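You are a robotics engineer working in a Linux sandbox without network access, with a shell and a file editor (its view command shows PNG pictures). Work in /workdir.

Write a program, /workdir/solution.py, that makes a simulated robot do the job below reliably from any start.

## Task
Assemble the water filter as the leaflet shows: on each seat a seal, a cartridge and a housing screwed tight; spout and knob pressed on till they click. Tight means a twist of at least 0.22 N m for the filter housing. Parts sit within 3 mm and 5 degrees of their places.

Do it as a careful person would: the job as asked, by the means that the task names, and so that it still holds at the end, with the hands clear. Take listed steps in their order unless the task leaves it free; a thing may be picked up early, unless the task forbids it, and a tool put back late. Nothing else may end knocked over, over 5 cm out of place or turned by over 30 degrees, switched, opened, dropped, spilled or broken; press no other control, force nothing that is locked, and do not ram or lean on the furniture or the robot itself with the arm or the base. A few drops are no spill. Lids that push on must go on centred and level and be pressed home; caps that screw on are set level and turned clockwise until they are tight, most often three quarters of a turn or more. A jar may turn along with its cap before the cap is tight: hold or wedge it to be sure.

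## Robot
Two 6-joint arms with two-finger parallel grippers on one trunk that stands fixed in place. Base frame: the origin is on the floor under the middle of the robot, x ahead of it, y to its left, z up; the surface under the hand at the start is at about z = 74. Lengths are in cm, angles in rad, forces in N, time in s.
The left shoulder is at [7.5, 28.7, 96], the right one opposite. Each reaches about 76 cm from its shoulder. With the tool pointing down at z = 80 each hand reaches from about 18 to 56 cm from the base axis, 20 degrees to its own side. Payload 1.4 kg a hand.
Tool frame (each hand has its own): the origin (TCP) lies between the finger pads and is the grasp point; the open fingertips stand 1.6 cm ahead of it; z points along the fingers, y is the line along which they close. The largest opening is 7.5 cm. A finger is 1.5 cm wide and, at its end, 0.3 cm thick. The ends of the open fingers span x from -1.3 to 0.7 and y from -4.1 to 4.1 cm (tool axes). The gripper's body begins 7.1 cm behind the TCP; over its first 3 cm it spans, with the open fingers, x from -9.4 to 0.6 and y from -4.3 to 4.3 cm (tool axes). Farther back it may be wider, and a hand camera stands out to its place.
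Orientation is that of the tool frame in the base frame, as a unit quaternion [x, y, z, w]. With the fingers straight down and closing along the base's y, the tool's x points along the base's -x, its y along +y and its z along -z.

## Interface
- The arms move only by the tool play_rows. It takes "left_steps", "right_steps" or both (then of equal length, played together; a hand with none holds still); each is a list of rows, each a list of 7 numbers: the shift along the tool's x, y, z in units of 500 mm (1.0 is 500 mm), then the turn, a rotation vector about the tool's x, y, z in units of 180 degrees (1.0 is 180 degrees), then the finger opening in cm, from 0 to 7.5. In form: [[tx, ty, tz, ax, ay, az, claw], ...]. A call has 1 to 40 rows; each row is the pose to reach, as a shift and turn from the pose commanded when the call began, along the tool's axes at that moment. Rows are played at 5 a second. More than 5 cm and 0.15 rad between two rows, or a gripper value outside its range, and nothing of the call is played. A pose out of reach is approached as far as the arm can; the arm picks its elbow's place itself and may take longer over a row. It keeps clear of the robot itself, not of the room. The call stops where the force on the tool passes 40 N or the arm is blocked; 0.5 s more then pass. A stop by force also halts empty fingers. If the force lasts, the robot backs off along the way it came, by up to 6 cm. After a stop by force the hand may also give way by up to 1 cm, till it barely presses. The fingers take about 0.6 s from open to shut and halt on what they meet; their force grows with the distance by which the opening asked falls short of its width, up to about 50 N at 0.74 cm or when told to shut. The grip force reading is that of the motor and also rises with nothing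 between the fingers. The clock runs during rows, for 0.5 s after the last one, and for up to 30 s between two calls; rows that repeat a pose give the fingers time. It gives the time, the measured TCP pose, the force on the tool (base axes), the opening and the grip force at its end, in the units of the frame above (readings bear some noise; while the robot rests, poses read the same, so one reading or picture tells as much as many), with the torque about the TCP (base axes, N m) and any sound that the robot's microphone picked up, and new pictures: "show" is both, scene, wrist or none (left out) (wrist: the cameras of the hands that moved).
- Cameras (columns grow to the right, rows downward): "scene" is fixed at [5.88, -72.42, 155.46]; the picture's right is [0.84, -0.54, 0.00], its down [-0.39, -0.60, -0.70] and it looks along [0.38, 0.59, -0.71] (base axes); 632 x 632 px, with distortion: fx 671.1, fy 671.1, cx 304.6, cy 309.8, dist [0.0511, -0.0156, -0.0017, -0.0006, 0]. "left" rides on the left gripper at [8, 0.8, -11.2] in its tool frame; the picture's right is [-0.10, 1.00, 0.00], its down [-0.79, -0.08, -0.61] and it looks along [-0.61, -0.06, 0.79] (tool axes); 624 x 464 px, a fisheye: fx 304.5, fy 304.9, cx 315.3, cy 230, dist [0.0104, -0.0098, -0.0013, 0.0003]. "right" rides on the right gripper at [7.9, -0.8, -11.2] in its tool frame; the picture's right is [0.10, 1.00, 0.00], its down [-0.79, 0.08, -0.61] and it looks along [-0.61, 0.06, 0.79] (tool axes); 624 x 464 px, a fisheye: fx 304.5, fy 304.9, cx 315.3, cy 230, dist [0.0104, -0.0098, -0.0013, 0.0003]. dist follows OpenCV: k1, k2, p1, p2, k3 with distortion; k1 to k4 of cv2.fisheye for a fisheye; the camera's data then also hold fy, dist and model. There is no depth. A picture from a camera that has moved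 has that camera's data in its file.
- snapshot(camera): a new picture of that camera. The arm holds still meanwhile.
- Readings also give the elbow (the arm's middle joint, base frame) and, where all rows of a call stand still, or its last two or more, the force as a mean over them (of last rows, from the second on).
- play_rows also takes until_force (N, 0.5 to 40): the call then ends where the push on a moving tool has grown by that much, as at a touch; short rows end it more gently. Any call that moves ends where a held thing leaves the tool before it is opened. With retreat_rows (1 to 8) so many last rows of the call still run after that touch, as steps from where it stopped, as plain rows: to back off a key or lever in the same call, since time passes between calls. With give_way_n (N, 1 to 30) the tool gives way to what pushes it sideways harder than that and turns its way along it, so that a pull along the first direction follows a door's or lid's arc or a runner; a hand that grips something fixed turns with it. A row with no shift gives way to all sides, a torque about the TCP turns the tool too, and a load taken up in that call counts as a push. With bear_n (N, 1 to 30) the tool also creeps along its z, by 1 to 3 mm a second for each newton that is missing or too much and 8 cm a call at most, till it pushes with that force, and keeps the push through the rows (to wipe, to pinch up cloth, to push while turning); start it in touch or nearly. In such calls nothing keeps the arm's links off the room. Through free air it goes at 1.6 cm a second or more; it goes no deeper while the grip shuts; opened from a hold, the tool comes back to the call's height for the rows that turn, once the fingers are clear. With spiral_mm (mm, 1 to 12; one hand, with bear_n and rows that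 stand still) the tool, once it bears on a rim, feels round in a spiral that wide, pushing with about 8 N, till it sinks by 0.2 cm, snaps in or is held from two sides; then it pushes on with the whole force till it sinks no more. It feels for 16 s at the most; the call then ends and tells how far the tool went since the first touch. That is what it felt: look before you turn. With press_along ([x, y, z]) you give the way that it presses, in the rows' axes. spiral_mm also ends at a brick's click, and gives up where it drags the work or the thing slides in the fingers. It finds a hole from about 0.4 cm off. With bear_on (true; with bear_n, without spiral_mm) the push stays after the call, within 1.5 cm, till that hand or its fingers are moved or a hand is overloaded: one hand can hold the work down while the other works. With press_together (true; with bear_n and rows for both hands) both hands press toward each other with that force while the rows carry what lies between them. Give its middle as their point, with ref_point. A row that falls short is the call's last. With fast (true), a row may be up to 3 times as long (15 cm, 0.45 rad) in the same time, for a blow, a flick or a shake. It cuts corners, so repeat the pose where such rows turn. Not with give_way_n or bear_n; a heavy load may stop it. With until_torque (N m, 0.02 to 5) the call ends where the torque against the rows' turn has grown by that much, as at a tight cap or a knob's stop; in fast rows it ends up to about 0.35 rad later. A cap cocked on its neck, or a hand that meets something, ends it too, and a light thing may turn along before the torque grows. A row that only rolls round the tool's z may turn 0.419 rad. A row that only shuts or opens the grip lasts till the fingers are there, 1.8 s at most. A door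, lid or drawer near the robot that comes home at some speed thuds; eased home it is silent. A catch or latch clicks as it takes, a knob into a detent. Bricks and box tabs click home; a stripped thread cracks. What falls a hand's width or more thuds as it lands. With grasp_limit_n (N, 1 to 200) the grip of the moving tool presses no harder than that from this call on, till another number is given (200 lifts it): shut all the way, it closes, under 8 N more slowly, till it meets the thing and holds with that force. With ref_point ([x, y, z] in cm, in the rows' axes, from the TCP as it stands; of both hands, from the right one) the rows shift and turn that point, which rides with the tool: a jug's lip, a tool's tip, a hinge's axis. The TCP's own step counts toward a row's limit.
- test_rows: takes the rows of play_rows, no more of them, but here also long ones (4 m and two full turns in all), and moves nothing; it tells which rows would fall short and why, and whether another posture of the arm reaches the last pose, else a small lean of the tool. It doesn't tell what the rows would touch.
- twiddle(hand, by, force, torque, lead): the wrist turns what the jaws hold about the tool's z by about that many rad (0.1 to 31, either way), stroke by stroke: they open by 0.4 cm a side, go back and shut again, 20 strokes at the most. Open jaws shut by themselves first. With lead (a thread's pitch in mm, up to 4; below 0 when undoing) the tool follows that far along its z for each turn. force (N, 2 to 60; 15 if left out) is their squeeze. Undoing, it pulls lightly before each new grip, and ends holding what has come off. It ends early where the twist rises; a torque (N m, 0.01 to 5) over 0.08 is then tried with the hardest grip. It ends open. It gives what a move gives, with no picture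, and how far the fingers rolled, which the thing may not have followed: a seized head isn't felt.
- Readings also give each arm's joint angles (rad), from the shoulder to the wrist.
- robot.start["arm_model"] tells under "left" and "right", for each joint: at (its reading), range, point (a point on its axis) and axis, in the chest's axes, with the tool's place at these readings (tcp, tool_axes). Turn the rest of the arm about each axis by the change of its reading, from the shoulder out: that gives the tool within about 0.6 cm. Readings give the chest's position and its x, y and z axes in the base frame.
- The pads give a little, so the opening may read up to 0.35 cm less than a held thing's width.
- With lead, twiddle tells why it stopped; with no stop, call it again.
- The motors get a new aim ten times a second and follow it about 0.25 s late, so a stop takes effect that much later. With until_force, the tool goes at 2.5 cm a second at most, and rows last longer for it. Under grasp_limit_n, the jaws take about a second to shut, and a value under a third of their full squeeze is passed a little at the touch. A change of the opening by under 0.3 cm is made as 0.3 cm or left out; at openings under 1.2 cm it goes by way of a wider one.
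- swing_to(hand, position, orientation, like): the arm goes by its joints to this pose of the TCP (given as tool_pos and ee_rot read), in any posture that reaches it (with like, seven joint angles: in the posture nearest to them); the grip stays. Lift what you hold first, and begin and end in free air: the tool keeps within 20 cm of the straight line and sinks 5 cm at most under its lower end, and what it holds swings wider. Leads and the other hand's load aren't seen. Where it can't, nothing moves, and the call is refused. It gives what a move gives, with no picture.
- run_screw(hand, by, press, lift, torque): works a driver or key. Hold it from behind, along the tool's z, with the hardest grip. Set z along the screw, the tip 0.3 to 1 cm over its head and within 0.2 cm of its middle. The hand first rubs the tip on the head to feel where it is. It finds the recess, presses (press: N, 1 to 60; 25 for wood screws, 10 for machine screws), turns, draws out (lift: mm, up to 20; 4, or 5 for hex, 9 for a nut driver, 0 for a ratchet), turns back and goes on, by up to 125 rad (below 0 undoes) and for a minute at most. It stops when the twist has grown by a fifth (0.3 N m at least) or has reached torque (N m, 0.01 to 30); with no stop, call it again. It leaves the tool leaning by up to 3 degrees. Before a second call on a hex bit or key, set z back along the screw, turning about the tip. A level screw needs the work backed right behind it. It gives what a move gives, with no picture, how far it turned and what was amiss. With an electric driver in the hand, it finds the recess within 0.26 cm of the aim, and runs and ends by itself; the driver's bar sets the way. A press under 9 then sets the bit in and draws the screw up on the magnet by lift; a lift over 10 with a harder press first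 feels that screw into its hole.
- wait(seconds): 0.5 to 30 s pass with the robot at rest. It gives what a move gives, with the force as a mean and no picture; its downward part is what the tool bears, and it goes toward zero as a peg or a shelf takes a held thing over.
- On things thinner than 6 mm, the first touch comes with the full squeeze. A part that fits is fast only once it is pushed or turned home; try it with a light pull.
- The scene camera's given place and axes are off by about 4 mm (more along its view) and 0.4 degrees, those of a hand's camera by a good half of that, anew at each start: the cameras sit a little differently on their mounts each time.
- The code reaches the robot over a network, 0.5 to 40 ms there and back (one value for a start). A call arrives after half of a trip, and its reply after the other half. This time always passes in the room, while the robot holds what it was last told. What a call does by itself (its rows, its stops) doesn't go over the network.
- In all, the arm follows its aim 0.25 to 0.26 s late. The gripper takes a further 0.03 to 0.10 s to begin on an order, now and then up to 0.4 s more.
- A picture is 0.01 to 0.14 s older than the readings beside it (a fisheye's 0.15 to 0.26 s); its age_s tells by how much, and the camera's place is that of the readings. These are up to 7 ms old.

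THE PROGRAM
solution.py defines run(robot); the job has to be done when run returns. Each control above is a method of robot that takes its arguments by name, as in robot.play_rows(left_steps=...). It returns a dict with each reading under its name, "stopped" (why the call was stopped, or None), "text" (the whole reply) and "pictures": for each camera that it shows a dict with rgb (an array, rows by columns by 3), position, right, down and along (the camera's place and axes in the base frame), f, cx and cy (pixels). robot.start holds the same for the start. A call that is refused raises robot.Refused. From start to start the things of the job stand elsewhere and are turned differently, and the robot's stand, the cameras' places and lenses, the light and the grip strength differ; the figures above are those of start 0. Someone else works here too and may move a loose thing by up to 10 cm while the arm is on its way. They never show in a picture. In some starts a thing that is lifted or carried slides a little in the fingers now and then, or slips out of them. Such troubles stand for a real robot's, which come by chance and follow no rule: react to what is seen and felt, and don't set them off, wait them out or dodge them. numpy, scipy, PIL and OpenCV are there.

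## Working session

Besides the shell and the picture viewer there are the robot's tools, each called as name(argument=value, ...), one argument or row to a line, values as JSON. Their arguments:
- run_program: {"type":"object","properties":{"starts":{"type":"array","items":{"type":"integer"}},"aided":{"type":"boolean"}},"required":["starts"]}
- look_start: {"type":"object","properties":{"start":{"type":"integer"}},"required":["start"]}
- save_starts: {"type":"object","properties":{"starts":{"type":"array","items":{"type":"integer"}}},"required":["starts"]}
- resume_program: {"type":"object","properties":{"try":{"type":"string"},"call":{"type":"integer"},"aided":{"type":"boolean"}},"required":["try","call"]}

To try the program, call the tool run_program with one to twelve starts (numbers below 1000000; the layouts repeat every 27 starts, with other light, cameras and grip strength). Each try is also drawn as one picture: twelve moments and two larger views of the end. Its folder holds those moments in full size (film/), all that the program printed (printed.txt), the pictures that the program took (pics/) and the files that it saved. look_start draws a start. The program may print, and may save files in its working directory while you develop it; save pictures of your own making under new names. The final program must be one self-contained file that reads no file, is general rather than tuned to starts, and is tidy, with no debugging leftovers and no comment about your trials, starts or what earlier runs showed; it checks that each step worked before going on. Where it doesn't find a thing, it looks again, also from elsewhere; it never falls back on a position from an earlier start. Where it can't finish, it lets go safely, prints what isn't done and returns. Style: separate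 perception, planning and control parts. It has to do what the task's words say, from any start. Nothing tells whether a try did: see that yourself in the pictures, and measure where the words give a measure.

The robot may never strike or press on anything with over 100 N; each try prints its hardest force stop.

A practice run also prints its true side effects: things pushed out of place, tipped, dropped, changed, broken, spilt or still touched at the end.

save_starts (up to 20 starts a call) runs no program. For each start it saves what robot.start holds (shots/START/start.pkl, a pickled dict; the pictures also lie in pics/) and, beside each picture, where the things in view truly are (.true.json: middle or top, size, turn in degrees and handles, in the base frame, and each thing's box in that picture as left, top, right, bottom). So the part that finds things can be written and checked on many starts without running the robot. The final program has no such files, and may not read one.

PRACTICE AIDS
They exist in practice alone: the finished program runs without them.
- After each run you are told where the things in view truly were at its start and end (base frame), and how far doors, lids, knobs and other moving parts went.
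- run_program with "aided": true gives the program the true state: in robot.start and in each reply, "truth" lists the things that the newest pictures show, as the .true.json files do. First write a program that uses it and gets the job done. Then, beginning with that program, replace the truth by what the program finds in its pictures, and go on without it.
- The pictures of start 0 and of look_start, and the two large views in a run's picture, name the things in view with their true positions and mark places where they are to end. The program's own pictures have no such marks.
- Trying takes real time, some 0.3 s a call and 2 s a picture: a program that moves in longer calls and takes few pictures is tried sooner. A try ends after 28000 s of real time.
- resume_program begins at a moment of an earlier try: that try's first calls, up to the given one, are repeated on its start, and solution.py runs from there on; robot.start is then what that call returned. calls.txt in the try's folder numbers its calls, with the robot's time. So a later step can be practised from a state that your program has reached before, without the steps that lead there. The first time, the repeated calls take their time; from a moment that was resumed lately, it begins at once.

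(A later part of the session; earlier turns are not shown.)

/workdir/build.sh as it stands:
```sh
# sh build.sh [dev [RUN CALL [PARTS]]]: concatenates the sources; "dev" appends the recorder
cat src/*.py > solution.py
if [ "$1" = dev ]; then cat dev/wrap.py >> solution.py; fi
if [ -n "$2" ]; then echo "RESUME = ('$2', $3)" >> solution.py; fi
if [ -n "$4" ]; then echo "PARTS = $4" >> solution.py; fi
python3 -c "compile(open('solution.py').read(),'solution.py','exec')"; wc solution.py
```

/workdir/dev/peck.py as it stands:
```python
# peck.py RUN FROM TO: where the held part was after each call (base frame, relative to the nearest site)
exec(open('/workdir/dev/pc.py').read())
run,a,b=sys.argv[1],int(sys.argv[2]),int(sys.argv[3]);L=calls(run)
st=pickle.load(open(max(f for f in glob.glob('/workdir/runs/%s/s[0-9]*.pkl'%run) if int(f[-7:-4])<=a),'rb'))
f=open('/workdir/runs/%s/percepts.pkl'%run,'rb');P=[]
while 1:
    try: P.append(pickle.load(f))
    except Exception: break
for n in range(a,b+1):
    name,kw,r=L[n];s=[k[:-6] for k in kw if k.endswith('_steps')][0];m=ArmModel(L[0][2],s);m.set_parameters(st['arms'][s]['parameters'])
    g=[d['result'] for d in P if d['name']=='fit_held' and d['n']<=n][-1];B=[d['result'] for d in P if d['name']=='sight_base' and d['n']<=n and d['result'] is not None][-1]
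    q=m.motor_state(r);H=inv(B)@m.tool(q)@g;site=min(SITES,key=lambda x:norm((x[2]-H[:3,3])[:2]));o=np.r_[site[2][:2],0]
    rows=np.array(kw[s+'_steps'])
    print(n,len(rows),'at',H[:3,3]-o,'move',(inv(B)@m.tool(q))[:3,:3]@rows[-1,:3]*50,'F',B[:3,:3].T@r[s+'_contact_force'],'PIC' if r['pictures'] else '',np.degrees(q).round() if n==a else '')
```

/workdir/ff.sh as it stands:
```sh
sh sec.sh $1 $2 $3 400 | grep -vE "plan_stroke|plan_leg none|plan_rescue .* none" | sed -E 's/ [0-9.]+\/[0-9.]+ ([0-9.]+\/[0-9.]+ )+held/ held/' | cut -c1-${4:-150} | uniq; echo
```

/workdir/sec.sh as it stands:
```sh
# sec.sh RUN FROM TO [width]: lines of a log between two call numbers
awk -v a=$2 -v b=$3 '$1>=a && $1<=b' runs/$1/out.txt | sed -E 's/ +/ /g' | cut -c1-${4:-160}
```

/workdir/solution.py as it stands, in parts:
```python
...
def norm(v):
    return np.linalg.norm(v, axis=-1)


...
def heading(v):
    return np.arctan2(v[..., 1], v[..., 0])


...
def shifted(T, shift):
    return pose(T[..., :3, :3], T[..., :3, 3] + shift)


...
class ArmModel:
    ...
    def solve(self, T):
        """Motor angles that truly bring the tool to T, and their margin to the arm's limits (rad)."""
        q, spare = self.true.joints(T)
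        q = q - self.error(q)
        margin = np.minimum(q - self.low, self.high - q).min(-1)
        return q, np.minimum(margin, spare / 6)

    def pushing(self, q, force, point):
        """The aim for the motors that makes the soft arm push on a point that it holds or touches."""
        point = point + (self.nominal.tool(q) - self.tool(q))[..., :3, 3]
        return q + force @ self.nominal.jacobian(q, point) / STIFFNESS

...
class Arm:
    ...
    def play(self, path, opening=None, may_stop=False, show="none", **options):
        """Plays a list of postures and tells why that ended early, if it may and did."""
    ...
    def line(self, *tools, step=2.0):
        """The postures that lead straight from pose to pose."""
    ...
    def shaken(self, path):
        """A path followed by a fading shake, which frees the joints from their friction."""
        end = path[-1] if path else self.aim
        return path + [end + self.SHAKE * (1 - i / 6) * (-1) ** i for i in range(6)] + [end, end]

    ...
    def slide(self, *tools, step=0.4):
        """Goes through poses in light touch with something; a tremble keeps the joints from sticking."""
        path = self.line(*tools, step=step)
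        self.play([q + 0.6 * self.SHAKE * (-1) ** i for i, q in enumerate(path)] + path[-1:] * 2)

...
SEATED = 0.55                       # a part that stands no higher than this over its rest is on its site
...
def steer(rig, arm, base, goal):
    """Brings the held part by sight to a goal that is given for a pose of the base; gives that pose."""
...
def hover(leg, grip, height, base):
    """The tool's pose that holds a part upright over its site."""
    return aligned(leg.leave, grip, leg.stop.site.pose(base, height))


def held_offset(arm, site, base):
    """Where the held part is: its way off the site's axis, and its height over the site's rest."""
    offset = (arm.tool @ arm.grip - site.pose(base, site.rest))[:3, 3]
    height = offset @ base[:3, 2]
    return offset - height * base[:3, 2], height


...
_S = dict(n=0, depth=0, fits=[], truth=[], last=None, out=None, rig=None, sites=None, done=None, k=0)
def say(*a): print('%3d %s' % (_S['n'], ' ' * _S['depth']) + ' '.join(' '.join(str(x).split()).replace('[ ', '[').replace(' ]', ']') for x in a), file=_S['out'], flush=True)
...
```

View /workdir/v/a.png

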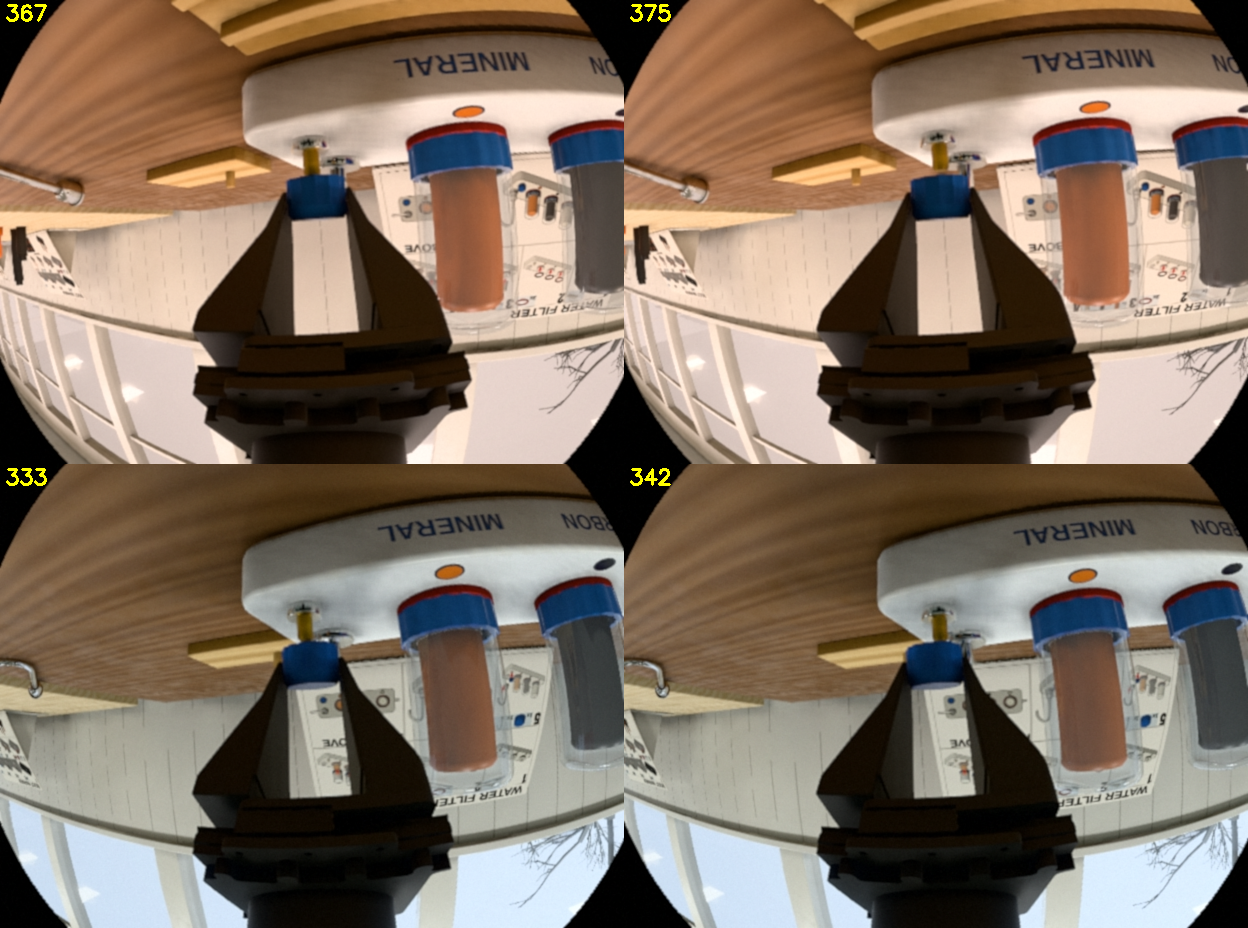

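```bash
cd /workdir && a=$(grep "===== spout" runs/036_start108/out.txt | cut -c1-3); sh ff.sh 036_start108 $a 640 130 | grep -v "follow" | awk '!/fit_held|sight_base/ || (/sight_base/ && ++k%6==0)' | head -50; b=$(awk -v a=$a '$1>a && /put_on/{print $1; exit}' runs/036_start108/out.txt); python3 dev/peck.py 036_start108 $((b+2)) $((b+30)) | cut -c1-62
```

```text
348 ===== spout t1058 cpu36
348 plan_leg right 4.0 [40.32 -38.6 74.8] lean21 o2.4 -> site lean75 
352 triangulate loose [39.74 -38.75 75.06] tilt 95.6 roll 3.0 0.97/0.00 0.62/0.00 | T [39.9 -38.3 75.] tilt 94 yaw 71 
352 plan_leg right 3.7 [39.74 -38.75 75.06] lean27 o2.4 -> site lean68 
352 pick_up t1076
355 shut w0.78 of 0.78 
356 plan_leg right 3.0 [39.68 -38.61 78.84] lean27 o2.4 -> site lean67 
357 put_on t1096
373 sight_base [0.01 -0.06 0.02] 0.0 1.00/0.05 held at [13.51 2.5 5.96] tilt [0. 0.] | T [11.14 3.13 6.] tilt 1 yaw 168 
395 sight_base [0.01 0. 0.02] 0.0 1.00/0.05 held at [13.89 2.39 6.15] tilt [-0. -0.] | T [11.55 3.04 6.2] tilt 1 yaw 168 
407 MISHAP the spout does not go on
408 plan_leg right 5.3 [61.77 -14.96 88.37] lean67 o2.4 -> [30.94 -31.53 76.23] lean25 
409 set_down t1220
411 let_go lag [-0.19 -0.09 0.15]
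413 plan_leg right 2.1 [32. -28. 75.36] lean31 o2.4 -> site lean62 
416 triangulate loose [32.07 -28.18 75.07] tilt 94.4 roll 1.2 0.94/0.00 0.60/0.00 | T [32.1 -28. 75.] tilt 94 yaw 121 
416 plan_leg right 2.1 [32.07 -28.18 75.07] lean32 o2.4 -> site lean62 
416 pick_up t1245
419 shut w0.81 of 0.78 
420 plan_leg right 2.1 [31.99 -28.18 78.92] lean31 o2.4 -> site lean61 
421 put_on t1264
423 sight_base [0.02 -0.06 0.] 0.0 0.95/0.08 held at [13.34 1.97 6.03] tilt [0. -0.] | T [11.05 2.5 6.] tilt 0 yaw 171 
445 sight_base [-0.02 0.05 -0.01] 0.0 1.00/0.07 held at [13.07 1.65 6.2] tilt [-0. 0.] | T [10.69 2.24 6.2] tilt 0 yaw 171 
469 MISHAP the spout does not go on
470 plan_leg right 5.3 [61.9 -14.84 88.27] lean61 o2.4 -> [32.31 -30.78 76.23] lean31 
471 set_down t1381
473 let_go lag [-0.05 0.03 0.06]
475 plan_leg right 2.6 [32. -28. 75.36] lean31 o2.4 -> site lean62 
478 triangulate loose [31.87 -28.18 75.07] tilt 94.5 roll 2.6 0.95/0.00 0.61/0.00 | T [31.8 -28. 75.] tilt 94 yaw 121 
478 plan_leg right 2.9 [31.87 -28.18 75.07] lean26 o2.4 -> site lean68 
478 pick_up t1408
481 shut w0.78 of 0.78 
482 plan_leg right 2.9 [31.77 -28.1 78.88] lean26 o2.4 -> site lean68 
483 sight_base [-0.04 -0.14 -0.2] 0.2 held at [9.43 -8.19 13.78] tilt [54. -11.] | T [16.96 -7.92 9.4] tilt 75 yaw 94 
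483 put_on t1430
499 sight_base [0.01 -0.07 -0.01] 0.0 1.00/0.05 held at [13.56 2.47 6.07] tilt [-0. 0.] | T [11.19 2.99 6.1] tilt 0 yaw 171 
515 sight_base [-0.01 0. -0.02] 0.0 1.00/0.09 held at [13.63 1.51 6.1] tilt [0. -0.] | T [11.36 2.01 6.1] tilt 0 yaw 171 
532 sight_base [0. 0.11 0.06] 0.1 0.87/0.08 held at [12.84 2.13 5.97] tilt [-0. -0.] | T [10.56 2.64 6.] tilt 0 yaw 171 
539 MISHAP the spout does not go on
540 plan_leg right 5.3 [61.73 -14.77 88.53] lean67 o2.4 -> [31. -31.64 76.24] lean25 
541 set_down t1567
543 let_go lag [-0.08 0.01 0.04]
545 plan_leg right 2.6 [32. -28. 75.36] lean31 o2.4 -> site lean62 
548 triangulate loose [32.12 -28.11 75.07] tilt 93.7 roll 1.0 0.95/0.00 0.61/0.00 | T [32.1 -27.9 75.] tilt 94 yaw 121 
548 plan_leg right 2.6 [32.12 -28.11 75.07] lean31 o2.4 -> site lean62 
548 pick_up t1594
551 shut w0.78 of 0.78 
552 plan_leg right 5.3 [32.32 -27.99 78.63] lean31 o2.4 -> [35.05 -27.83 76.07] lean31 
553 set_down t1612
555 let_go lag [-0.02 -0.07 0.08]
359 9 at [ 0.09 -0.12  6.18] move [-0.05 -0.1  -0.83] F [ 0.25
360 11 at [ 0.16 -0.01  5.57] move [-0.   -0.01 -0.6 ] F [ 0.1
361 11 at [0.22 0.12 5.3 ] move [ 0.   -0.01 -0.61] F [-0.36  
362 9 at [0.27 0.24 5.28] move [ 0.   -0.   -0.26] F [-0.03 -0
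363 3 at [0.25 0.13 5.46] move [0.15 0.29 1.33] F [-1.03 -0.06
364 9 at [-0.51 -0.13  5.87] move [-0.65 -0.3   0.03] F [ 0.32
365 10 at [-0.49 -0.14  5.43] move [-0.   -0.01 -0.6 ] F [ 1.1
366 10 at [-0.36  0.07  5.27] move [ 0.   -0.01 -0.43] F [ 0.1
367 3 at [-0.32 -0.12  5.64] move [0.12 0.16 1.21] F [ 0.45  0
368 9 at [ 0.36 -0.27  6.23] move [ 0.72 -0.34  0.01] F [-0.27
369 11 at [ 0.36 -0.44  5.58] move [-0.   -0.02 -0.6 ] F [ 0.3
370 11 at [ 0.38 -0.09  5.29] move [-0.   -0.01 -0.65] F [ 0.0
371 9 at [0.5  0.09 5.27] move [-0.   -0.   -0.29] F [-0.23 -2
372 3 at [0.46 0.08 5.67] move [0.14 0.25 1.35] F [ 0.3   0.86
373 9 at [0.01 0.24 5.96] move [-0.42  0.28 -0.  ] F [-0.61 -0
374 10 at [-0.09  0.22  5.44] move [-0.   -0.01 -0.6 ] F [-0.6
375 10 at [0.09 0.49 5.29] move [ 0.   -0.   -0.51] F [0.55 1.
376 3 at [-0.    0.38  5.89] move [0.06 0.17 1.2 ] F [ 0.43  0
377 9 at [-0.11 -0.86  6.02] move [-0.23 -1.16  0.04] F [-0.35
378 11 at [-0.2  -0.8   5.56] move [-0.   -0.01 -0.6 ] F [ 0.3
379 10 at [-0.14 -0.63  5.26] move [-0.   -0.01 -0.46] F [-0.0
380 9 at [-0.06 -0.53  5.16] move [-0.   -0.   -0.29] F [-1.03
381 3 at [-0.15 -0.67  5.62] move [0.04 0.28 1.37] F [-0.57 -0
382 9 at [-0.55 -0.57  6.1 ] move [-0.49 -0.05  0.01] F [-0.5 
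383 11 at [-0.46 -0.63  5.47] move [-0.   -0.01 -0.6 ] F [ 0.4
384 11 at [-0.39 -0.34  5.28] move [ 0.   -0.01 -0.63] F [ 0.2
385 3 at [-0.36 -0.52  5.66] move [0.15 0.18 1.16] F [-0.12 -0
386 9 at [ 0.18 -0.9   5.99] move [ 0.64 -0.4   0.01] F [-0.5 
387 10 at [ 0.19 -0.88  5.39] move [ 0.   -0.01 -0.6 ] F [-0.3
```

```bash
cd /workdir && cat > dev/x21.py <<'E'

# experiment: finding the peg by rubbing
def _lower(arm, site, base):
    start, (off_axis, top) = arm.tool, held_offset(arm, site, base)
    height, before = top, np.inf
    while before - height > 0.25:
        arm.play(arm.shaken(arm.line(shifted(start, (max(height - 0.6, -0.4) - top) * base[:3, 2]), step=0.3)))
        before, (off_axis, height) = height, held_offset(arm, site, base)
    return off_axis, height
def _rub(arm, site, base, centre, radius, F, step, amp):
    n = int(2.4 * np.pi * radius / step) + 4
    off, h = held_offset(arm, site, base); a0 = heading(off - centre)
    way = centre + radius * np.array([[np.cos(a), np.sin(a), 0] for a in a0 + np.linspace(0, 2.4 * np.pi, n)])
    way = np.vstack([np.linspace(off, way[0], 3)[:-1], way])
    tools = shifted(arm.tool, way - off); q = arm.model.solve(tools)[0]
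    aims = arm.model.pushing(q, -F * base[:3, 2], (tools @ arm.grip)[:, :3, 3])
    arm.play([a + amp * arm.SHAKE * (-1) ** i for i, a in enumerate(aims)] + [aims[-1]])
VARIANTS = [(1.2, .12, .6), (2.2, .12, .6), (1.6, .12, 1.0)]; TRIALS = 6
def slip_over_peg(rig, arm, leg, base):
    site = leg.stop.site; rnd = np.random.default_rng(1); out = []
    for k in range(TRIALS):
        bias = 0.4 * np.array([np.cos(k * 2 * np.pi / TRIALS), np.sin(k * 2 * np.pi / TRIALS), 0])
        for V in VARIANTS:
            base = steer(rig, arm, base, lambda base: shifted(hover(leg, arm.grip, site.entry + 0.45, base), bias)); t = _S['last']['time']; log = []
            for radius in (0.2, 0.42, 0.65, 0.85, None):
                off, h = _lower(arm, site, base); log.append('%s%.2f' % ((base[:3, :3].T @ off)[:2], h + site.rest))
                if h < SEATED or radius is None: break
                _rub(arm, site, base, bias, radius, *V); off, h = held_offset(arm, site, base); log.append('r%.2f' % (h + site.rest))
            say('TRIAL', k, V, 'OK' if h < SEATED and norm(off) < 1 else 'FAIL', '%.0fs' % (_S['last']['time'] - t), *log)
            arm.slide(shifted(arm.tool, (site.entry + 1.0 - site.rest - h) * base[:3, 2]), step=0.3)
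    raise Enough
E
sh build.sh dev 036_start108 348 && cat dev/x21.py >> solution.py
```

```text
  2818  17660 136964 solution.py
```

```bash
cd /workdir; ls; cat dev/x21.py; wc -l src/*; tail -5 solution.py
```

```text
allfake.sh
build.sh
dev
ff.sh
kin0.py
mont.py
percepts.pkl
pics
runs
sec.sh
shots
show.sh
solution.py
src
src_027
src_030
src_034
src_036
start0
truth.py
v
xb.sh

# experiment: finding the peg by rubbing
def _lower(arm, site, base):
    start, (off_axis, top) = arm.tool, held_offset(arm, site, base)
    height, before = top, np.inf
    while before - height > 0.25:
        arm.play(arm.shaken(arm.line(shifted(start, (max(height - 0.6, -0.4) - top) * base[:3, 2]), step=0.3)))
        before, (off_axis, height) = height, held_offset(arm, site, base)
    return off_axis, height
def _rub(arm, site, base, centre, radius, F, step, amp):
    n = int(2.4 * np.pi * radius / step) + 4
    off, h = held_offset(arm, site, base); a0 = heading(off - centre)
    way = centre + radius * np.array([[np.cos(a), np.sin(a), 0] for a in a0 + np.linspace(0, 2.4 * np.pi, n)])
    way = np.vstack([np.linspace(off, way[0], 3)[:-1], way])
    tools = shifted(arm.tool, way - off); q = arm.model.solve(tools)[0]
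    aims = arm.model.pushing(q, -F * base[:3, 2], (tools @ arm.grip)[:, :3, 3])
    arm.play([a + amp * arm.SHAKE * (-1) ** i for i, a in enumerate(aims)] + [aims[-1]])
VARIANTS = [(1.2, .12, .6), (2.2, .12, .6), (1.6, .12, 1.0)]; TRIALS = 6
def slip_over_peg(rig, arm, leg, base):
    site = leg.stop.site; rnd = np.random.default_rng(1); out = []
    for k in range(TRIALS):
        bias = 0.4 * np.array([np.cos(k * 2 * np.pi / TRIALS), np.sin(k * 2 * np.pi / TRIALS), 0])
        for V in VARIANTS:
            base = steer(rig, arm, base, lambda base: shifted(hover(leg, arm.grip, site.entry + 0.45, base), bias)); t = _S['last']['time']; log = []
            for radius in (0.2, 0.42, 0.65, 0.85, None):
                off, h = _lower(arm, site, base); log.append('%s%.2f' % ((base[:3, :3].T @ off)[:2], h + site.rest))
                if h < SEATED or radius is None: break
                _rub(arm, site, base, bias, radius, *V); off, h = held_offset(arm, site, base); log.append('r%.2f' % (h + site.rest))
            say('TRIAL', k, V, 'OK' if h < SEATED and norm(off) < 1 else 'FAIL', '%.0fs' % (_S['last']['time'] - t), *log)
            arm.slide(shifted(arm.tool, (site.entry + 1.0 - site.rest - h) * base[:3, 2]), step=0.3)
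    raise Enough
   146 src/a_geometry.py
   140 src/b_arm.py
   207 src/c1_parts.py
   318 src/c2_kinds.py
   208 src/d1_vision.py
   300 src/d2_find.py
   150 src/d3_follow.py
   248 src/e_plan.py
   197 src/f_paths.py
   251 src/h_control.py
   324 src/i_skills.py
   160 src/j_task.py
  2649 total
                if h < SEATED or radius is None: break
                _rub(arm, site, base, bias, radius, *V); off, h = held_offset(arm, site, base); log.append('r%.2f' % (h + site.rest))
            say('TRIAL', k, V, 'OK' if h < SEATED and norm(off) < 1 else 'FAIL', '%.0fs' % (_S['last']['time'] - t), *log)
            arm.slide(shifted(arm.tool, (site.entry + 1.0 - site.rest - h) * base[:3, 2]), step=0.3)
    raise Enough
```

```bash
cd /workdir; cat src/i_skills.py
```

```text
# ======================================================================================
# Control: handling the parts
# ======================================================================================

SEATED = 0.55                       # a part that stands no higher than this over its rest is on its site
CIRCLE = np.vstack([0 * X, spokes(18), spokes(18)[:4], 0 * X])
# Aims for finding a peg, outward from the shoulder and sideways. On a peg's top the soft arm skids outward.
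PECKS = np.array([(-0.2, 0), (-0.25, 0.38), (-0.25, -0.38), (0.25, 0), (-0.75, 0), (-0.75, 0.4), (-0.75, -0.4),
                  (0.25, 0.4), (0.25, -0.4), (-0.25, 0.75), (-0.25, -0.75)])
TIGHT = 0.5                         # N m: over twice what is asked, and half of what drags the base along


def take_hold(arm, tool, width, squeeze):
    """Goes in from before a part and grips it, or comes out again; gives the shift of the part along the pads."""
    arm.open_width = arm.opening
    try:
        arm.reach(backed(tool, STANDOFF - 1), tool)
        short = (inv(arm.tool) @ tool)[:3, 3]
        arm.shut(width, squeeze)
    except Mishap:
        let_go(arm)
        raise
    return pose(p=short * [1, 0, 1])


def let_go(arm):
    arm.release()
    arm.withdraw(backed(arm.command))


def pick_up(rig, leg, view):
    """Takes a part that a view has just shown, after a last look from close by."""
    arm, thing, world = rig.arms[leg.side], leg.thing, rig.world
    grasp = inv(thing.pose) @ shifted(leg.take, -0.25 * (thing.kind is SPOUT) * Z)      # well under its thin tube
    locate = follow_spout if thing.kind is SPOUT else follow
    seen = locate(world, view, thing)
    thing.pose = thing.pose if seen is None else seen
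    thing.tried += (thing.pose @ grasp,)
    view = rig.travel(arm, backed(thing.pose @ grasp))
    near = locate(world, view, thing)
    if near is None and (seen is None or share_in_view(view, thing, world.blockers(thing)) > 0.4):
        thing.state = LOST
        raise Mishap(f"the {thing.kind.name} is not where it was")
    if near is not None:
        before, thing.pose = thing.centre, near
        if norm(thing.centre - before) > 1.5:
            raise Mishap(f"the {thing.kind.name} has moved")
    grip = take_hold(arm, thing.pose @ grasp, leg.width, thing.kind.squeeze) @ inv(grasp)
    arm.load, arm.grip, thing.state = thing, grip, HELD
    arm.settle(arm.line(shifted(arm.command, leg.lift * Z), step=1.2), show="wrist")
    rig.look(arm)


def set_down(rig, arm, leg):
    """Leaves the held part on the table."""
    thing, place = arm.load, leg.leave @ arm.grip
    rig.travel(arm, shifted(leg.leave, LIFT * Z))
    tool = place @ inv(arm.grip)
    arm.play(arm.shaken(arm.line(shifted(tool, 1.5 * Z), shifted(tool, -0.35 * Z), step=0.7)))
    thing.pose, thing.state = place, LOOSE
    let_go(arm)


def base_nearby(rig, arm, base):
    """The filter base as the hand sees it from close by; an earlier sighting where too little of it shows."""
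    view = rig.look(arm)
    seen = sight_base(rig.world, view, base)
    if seen is None and share_in_view(view, rig.world.base, rig.world.blockers(rig.world.base)) < 0.4:
        return base
    if seen is None or gap(seen, base)[0] > 1.2:
        raise Mishap("the filter base has moved")
    return seen


def steer(rig, arm, base, goal):
    """Brings the held part by sight to a goal that is given for a pose of the base; gives that pose."""
    for _ in range(3):
        arm.reach(goal(base), show="wrist")
        base = base_nearby(rig, arm, base)
        if norm((arm.tool @ arm.grip - goal(base) @ arm.grip)[:3, 3]) < 0.22:
            break
    return base


def hook_seal(rig, arm, leg, base):
    """Hooks the held seal's far side over its neck and draws it in, so that it can drop."""
    def goal(pull, height, base):
        return hooking(leg.leave, arm.grip, leg.stop.site.pose(base, NECK_TOP), pull, height)

    rig.travel(arm, goal(-0.4, 2.4, base))
    base = steer(rig, arm, base_nearby(rig, arm, base), partial(goal, -0.4, 0.35))
    arm.play(arm.shaken(arm.line(goal(-0.35, -0.05, base), step=0.2)))
    arm.play(arm.shaken(arm.line(goal(0.35, -0.05, base), step=0.2)))


def hover(leg, grip, height, base):
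    """The tool's pose that holds a part upright over its site."""
    return aligned(leg.leave, grip, leg.stop.site.pose(base, height))


def held_offset(arm, site, base):
    """Where the held part is: its way off the site's axis, and its height over the site's rest."""
    offset = (arm.tool @ arm.grip - site.pose(base, site.rest))[:3, 3]
    height = offset @ base[:3, 2]
    return offset - height * base[:3, 2], height


def slip_over_peg(rig, arm, leg, base):
    """Lowers the held part in short steps as far as it follows; if it meets the peg's top, tries a little aside."""
    site = leg.stop.site
    entry, outward = site.entry, unit((leg.leave[:3, 3] - arm.model.true.origin) * [1, 1, 0])
    for aside in PECKS @ [outward, np.cross(Z, outward)]:
        base = steer(rig, arm, base, lambda base: shifted(hover(leg, arm.grip, entry + 0.45, base), aside))
        start, height, before = arm.command, held_offset(arm, site, base)[1], np.inf
        top = height
        while before - height > 0.25:
            arm.play(arm.shaken(arm.line(shifted(start, (max(height - 0.6, -0.4) - top) * base[:3, 2]), step=0.3)))
            before, (off_axis, height) = height, held_offset(arm, site, base)
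        if height < SEATED and norm(off_axis) < 1:
            return
        entry = max(entry, site.rest + height)
        arm.withdraw(shifted(arm.tool, (entry + 0.45 - site.rest - height) * base[:3, 2]))
    raise BadGrip(f"the {site.kind.name} does not go on")


def set_on_neck(rig, arm, leg, base):
    """Lowers the held housing over its cartridge, and circles it on the neck so that it drops into the thread."""
    site = leg.stop.site
    arm.reach(*[hover(leg, arm.grip, site.entry + height, base) for height in (0.5, -1.5)])
    base = steer(rig, arm, base, lambda base: hover(leg, arm.grip, site.rest + 1.1, base))
    seat = hover(leg, arm.grip, site.rest - 0.3, base)
    arm.play(arm.shaken(arm.line(seat, step=0.4)))
    for radius in (0.55, 0.85):
        pressed = shifted(seat, (held_offset(arm, site, base)[1] - 0.3) * base[:3, 2])
        arm.slide(*shifted(pressed, radius * CIRCLE))
        arm.play(arm.shaken(arm.line(shifted(seat, held_offset(arm, site, base)[0]), step=0.4)))
        if held_offset(arm, site, base)[1] < SEATED:
            return
    raise BadGrip("the housing does not go on")


def put_on(rig, arm, leg, base):
    """Leaves the held part on its site."""
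    site, thing = leg.stop.site, arm.load
    try:
        if site.kind is SEAL:
            hook_seal(rig, arm, leg, base)
        else:
            rig.travel(arm, hover(leg, arm.grip, site.entry + 1.5, base))
            (set_on_neck if site.kind is HOUSING else slip_over_peg)(rig, arm, leg, base_nearby(rig, arm, base))
    except Mishap:
        rise = site.entry + 2 - (inv(base) @ arm.tool @ arm.grip)[2, 3]
        if rise > 0 and arm.holds:
            arm.withdraw(shifted(arm.tool, rise * Z))
        raise
    turn = heading((inv(base) @ thing.pose)[:3, 0])
    thing.pose = site.pose(rig.world.base.pose, site.rest) @ pose(rz(turn))
    thing.state, site.thing = FITTED, thing
    let_go(arm)


def seek_missing(rig, site):
    """Looks elsewhere for a part that does not show on its site; gives the mishap."""
    world, thing = rig.world, site.thing
    thing.state, known = LOST, list(world.things)
    rig.search(thing.kind)
    found = [other for other in world.all(LOOSE, kind=thing.kind) if other not in known]
    if any(norm((other.centre - thing.centre)[:2]) > 2 for other in found):
        site.thing = None
        return Mishap(f"the {thing.kind.name} has left its site")
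    world.things = [other for other in world.things if other is not thing and other not in found] + [thing]
    thing.state = FITTED
    return Mishap(f"the {thing.kind.name} is not to be seen on its site")


def inspect(rig, arm, site, like=None, opening=None):
    """The pose of a site's part in the frame of the filter base, and that of the base as the hand sees it."""
    for view in rig.views(arm, site.thing.centre, site.thing, like, opening, distance=10):
        base = sight_base(rig.world, view)
        if base is not None and (seated := fit_seated(rig.world, view, site, base)) is not None:
            return seated, base
    raise seek_missing(rig, site)


def take_back(rig, site, seated):
    """Counts a site's part as loose again."""
    thing, site.thing = site.thing, None
    thing.pose, thing.state = rig.world.base.pose @ seated, LOOSE
    raise Mishap(f"the {thing.kind.name} sits badly")


def confirm_seated(rig, arm, site, like=None, opening=None):
    """Makes sure that a round part is down on its site; gives the base's pose as the hand sees it."""
    seated, base = inspect(rig, arm, site, like, opening)
    if seated[2, 3] > site.rest + SEATED + 0.15 * (site.kind is HOUSING):
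        take_back(rig, site, seated)
    site.thing.pose = site.pose(rig.world.base.pose, seated[2, 3])
    return base


def confirm_spout(rig, arm, site, like, opening):
    """Makes sure that the spout stands on its stub and notes how it is turned; gives the base's pose."""
    world, thing = rig.world, site.thing
    views = rig.views(arm, apply(thing.pose, BEND), thing, like, WIDEST, distance=9)
    sightings = [(view, base) for view in views if (base := sight_base(world, view)) is not None]
    if not sightings:
        raise Mishap("the filter base is not in sight")
    turn = hook_heading(sightings, site, heading((inv(world.base.pose) @ thing.pose)[:3, 0]))
    if turn is None:
        raise seek_missing(rig, site)
    thing.pose = site.pose(world.base.pose, site.rest) @ pose(rz(turn))
    arm.play([arm.aim] * 2, opening)
    return sightings[0][1]


def settle_seal(rig, arm, site):
    """Sees to it that a seal lies flat round its neck. If not, it is pushed in and drawn down by turns."""
    push = None
    for _ in range(8):
        seated, base = inspect(rig, arm, site)
        offset, tilt = (seated[:3, 3] - site.spot) * [1, 1, 0], seated[:3, 2] * [1, 1, 0]
        if seated[2, 3] < site.rest + 0.25 and norm(offset) < 0.35 and norm(tilt) < 5 * DEG:
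            return
        push = norm(offset) > 0.3 if push is None else not push
        low_side = unit(base[:3, :3] @ (tilt if norm(tilt) > 6 * DEG else offset) * [1, 1, 0])
        side, stations = (low_side, PUSH_IN) if push else (-low_side, DRAW_DOWN)
        price, tools = plan_touch(arm.model, site.pose(base, DECK)[:3, 3], side, stations, rig.world.solids(site.thing))
        if np.isfinite(price):
            rig.travel(arm, tools[0], opening=0)
            arm.reach(tools[1])
            arm.slide(tools[2], step=0.2)
            arm.press(-4 * side - base[:3, 2] if push else -7 * base[:3, 2], apply(arm.tool, 1.6 * Z))
            arm.slide(*tools[3:-1], step=0.2)
            arm.withdraw(tools[-1])
    take_back(rig, site, seated)


def best_stroke(rig, thing, angle):
    strokes = [plan_stroke(model, thing, angle, rig.world.solids(thing)) for model in rig.models.values()]
    if not any(strokes):
        raise Mishap(f"neither hand can get at the {thing.kind.name}")
    return min(filter(None, strokes), key=lambda stroke: stroke.price)


def begin_stroke(rig, stroke, base, squeeze):
    """Grips a part on its site at the start of a stroke; gives the stroke's poses and the base's."""
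    arm, tools = rig.arms[stroke.side], inv(rig.world.base.pose) @ stroke.tools
    rig.travel(arm, backed(base @ tools[0]))
    base = base_nearby(rig, arm, base)
    take_hold(arm, base @ tools[0], stroke.width, squeeze)
    return base @ tools, base


def turn_once(arm, path):
    """Turns the gripped housing through a stroke or till it is tight; gives the rest of the stroke."""
    stop = arm.play(path[1:] + path[-1:], may_stop=True, until_torque=0.3)
    if stop and "torque" not in stop:
        raise Mishap(f"the {arm.side} arm stopped: {stop}")
    rest = path[1 + np.argmin(norm(path - arm.joints)):] if stop else []
    while rest and arm.twist < TIGHT:
        arm.play(paced(arm.model, [arm.aim, rest.pop(0)]))
    return rest


def screw_tight(rig, arm, site):
    """Turns a housing clockwise, stroke by stroke, till it is down on its seal and tight."""
    thing = site.thing
    stroke = best_stroke(rig, thing, -2 * np.pi)
    arm, squeeze = rig.arms[stroke.side], 30
    base = confirm_seated(rig, arm, site, stroke.tools[0], stroke.opening)
    tools, _ = begin_stroke(rig, stroke, base, squeeze)
    try:
        sunk = site.rest - (inv(rig.world.base.pose) @ thing.pose)[2, 3]
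        if sunk > 0.3:      # it may have dropped past the start of its thread
            arm.slide(shifted(tools[0], (sunk + 0.6) * Z), shifted(tools[0], (sunk - 0.2) * Z), step=0.15)
            arm.release()
            arm.settle(arm.line(tools[0]))
            arm.shut(stroke.width, squeeze)
        path = list(arm.model.solve(tools)[0])
        for _ in range(int(9 * np.pi / stroke.angle) + 2):
            done = len(path) - len(turn_once(arm, path))
            if arm.twist >= TIGHT:
                break
            squeeze = min(squeeze + 4 * (arm.twist > 0.3), 42)
            arm.release()
            arm.settle(path[:done - 1][::-1])
            arm.shut(stroke.width, squeeze)
        else:
            raise Mishap("the housing does not get tight")
    finally:
        let_go(arm)
    thing.pose = site.pose(rig.world.base.pose, HOUSING_HOME)
    if inspect(rig, arm, site)[0][2, 3] > HOUSING_HOME + 0.35:
        raise Mishap("the housing binds before it is home")


def press_home(rig, arm, site):
    """Presses the knob or the spout on till it clicks; the spout is swung to its place before that."""
    thing, confirm = site.thing, confirm_spout if site.kind is SPOUT else confirm_seated
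    for _ in range(8):
        stroke = best_stroke(rig, thing, swivel(rig.world, thing))
        arm = rig.arms[stroke.side]
        base = confirm(rig, arm, site, stroke.tools[0], stroke.opening)
        angle = swivel(rig.world, thing)
        stroke = plan_stroke(arm.model, thing, angle, rig.world.solids(thing))
        if stroke is None:
            continue
        tools, base = begin_stroke(rig, stroke, base, 200)
        clicks = arm.clicks
        try:
            if angle:
                arm.play(arm.shaken(list(arm.model.solve(tools[1:])[0])))
                thing.pose = stroke.tools[-1] @ inv(stroke.tools[0]) @ thing.pose
            if abs(angle) < 12 * DEG and abs(swivel(rig.world, thing)) < 2 * DEG:
                for force in PRESS_FORCES:
                    arm.press(-force * base[:3, 2], site.pose(base, site.rest + 1)[:3, 3])
                    if arm.clicks > clicks:
                        return
                raise Mishap(f"the {thing.kind.name} does not click")
        finally:
            let_go(arm)
    raise Mishap(f"the {thing.kind.name} does not come round to its place")
```

resume_program(
  try="036_start108",
  call=348,
  aided=true,
)

```text
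start 108: the program ran to its end; ended at 1806 s after 205 calls; force stops 0; side effects: wf spout is still touched; picture: runs/037_start108/film.png
truly, at the start (base frame, cm): water filter base middle [53.6, -3.9, 77.3], turned -63.0 degrees; sealing ring middle [35.1, 5.6, 75.8], turned -92.0 degrees; white sediment cartridge middle [36.3, 21.7, 77.8], turned -13.0 degrees; sealing ring middle [34.8, -2.9, 75.8], turned -92.0 degrees; black carbon cartridge middle [50.8, 36.6, 77.8], turned 81.0 degrees; sealing ring middle [34.6, -11.4, 75.8], turned -92.0 degrees; orange mineral cartridge middle [43.4, 20.6, 77.8], turned -92.0 degrees; filter housing middle [51.6, -48.8, 76.8], turned 174.0 degrees; filter housing middle [45.9, -31.9, 76.8], turned 14.0 degrees; filter housing middle [29.7, -31.3, 76.8], turned 111.0 degrees; swivel spout middle [39.9, -38.3, 75.0], turned 71.0 degrees; tap knob middle [29.9, 12.9, 74.9], turned 84.0 degrees; seal rest middle [34.8, -2.9, 74.8], turned -92.0 degrees; spout holder middle [56.5, -34.0, 75.5], turned -90.0 degrees
truly, at the end (base frame, cm): water filter base middle [53.4, -4.0, 77.3], turned -64.0 degrees; sealing ring middle [48.8, 5.4, 77.8], turned -97.0 degrees; white sediment cartridge middle [48.9, 5.4, 82.9], turned -78.0 degrees; sealing ring middle [52.7, -2.5, 77.8], turned -111.0 degrees; black carbon cartridge middle [52.7, -2.5, 82.9], turned 74.0 degrees; sealing ring middle [56.6, -10.5, 77.8], turned -111.0 degrees; orange mineral cartridge middle [56.6, -10.3, 82.9], turned -157.0 degrees; filter housing middle [52.7, -2.5, 83.1], turned -2.0 degrees; filter housing middle [48.8, 5.4, 83.1], turned 180.0 degrees; filter housing middle [56.6, -10.4, 83.1], turned 117.0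 degrees; swivel spout middle [61.2, -13.7, 88.5], turned 105.0 degrees; tap knob middle [57.1, -18.3, 79.2], turned 101.0 degrees; spout holder middle [56.5, -34.0, 75.5], turned -90.0 degrees; leaflet middle [83.1, -15.3, 87.3], turned -90.0 degrees; seal rest middle [34.9, -2.9, 74.8], turned -92.0 degrees
```

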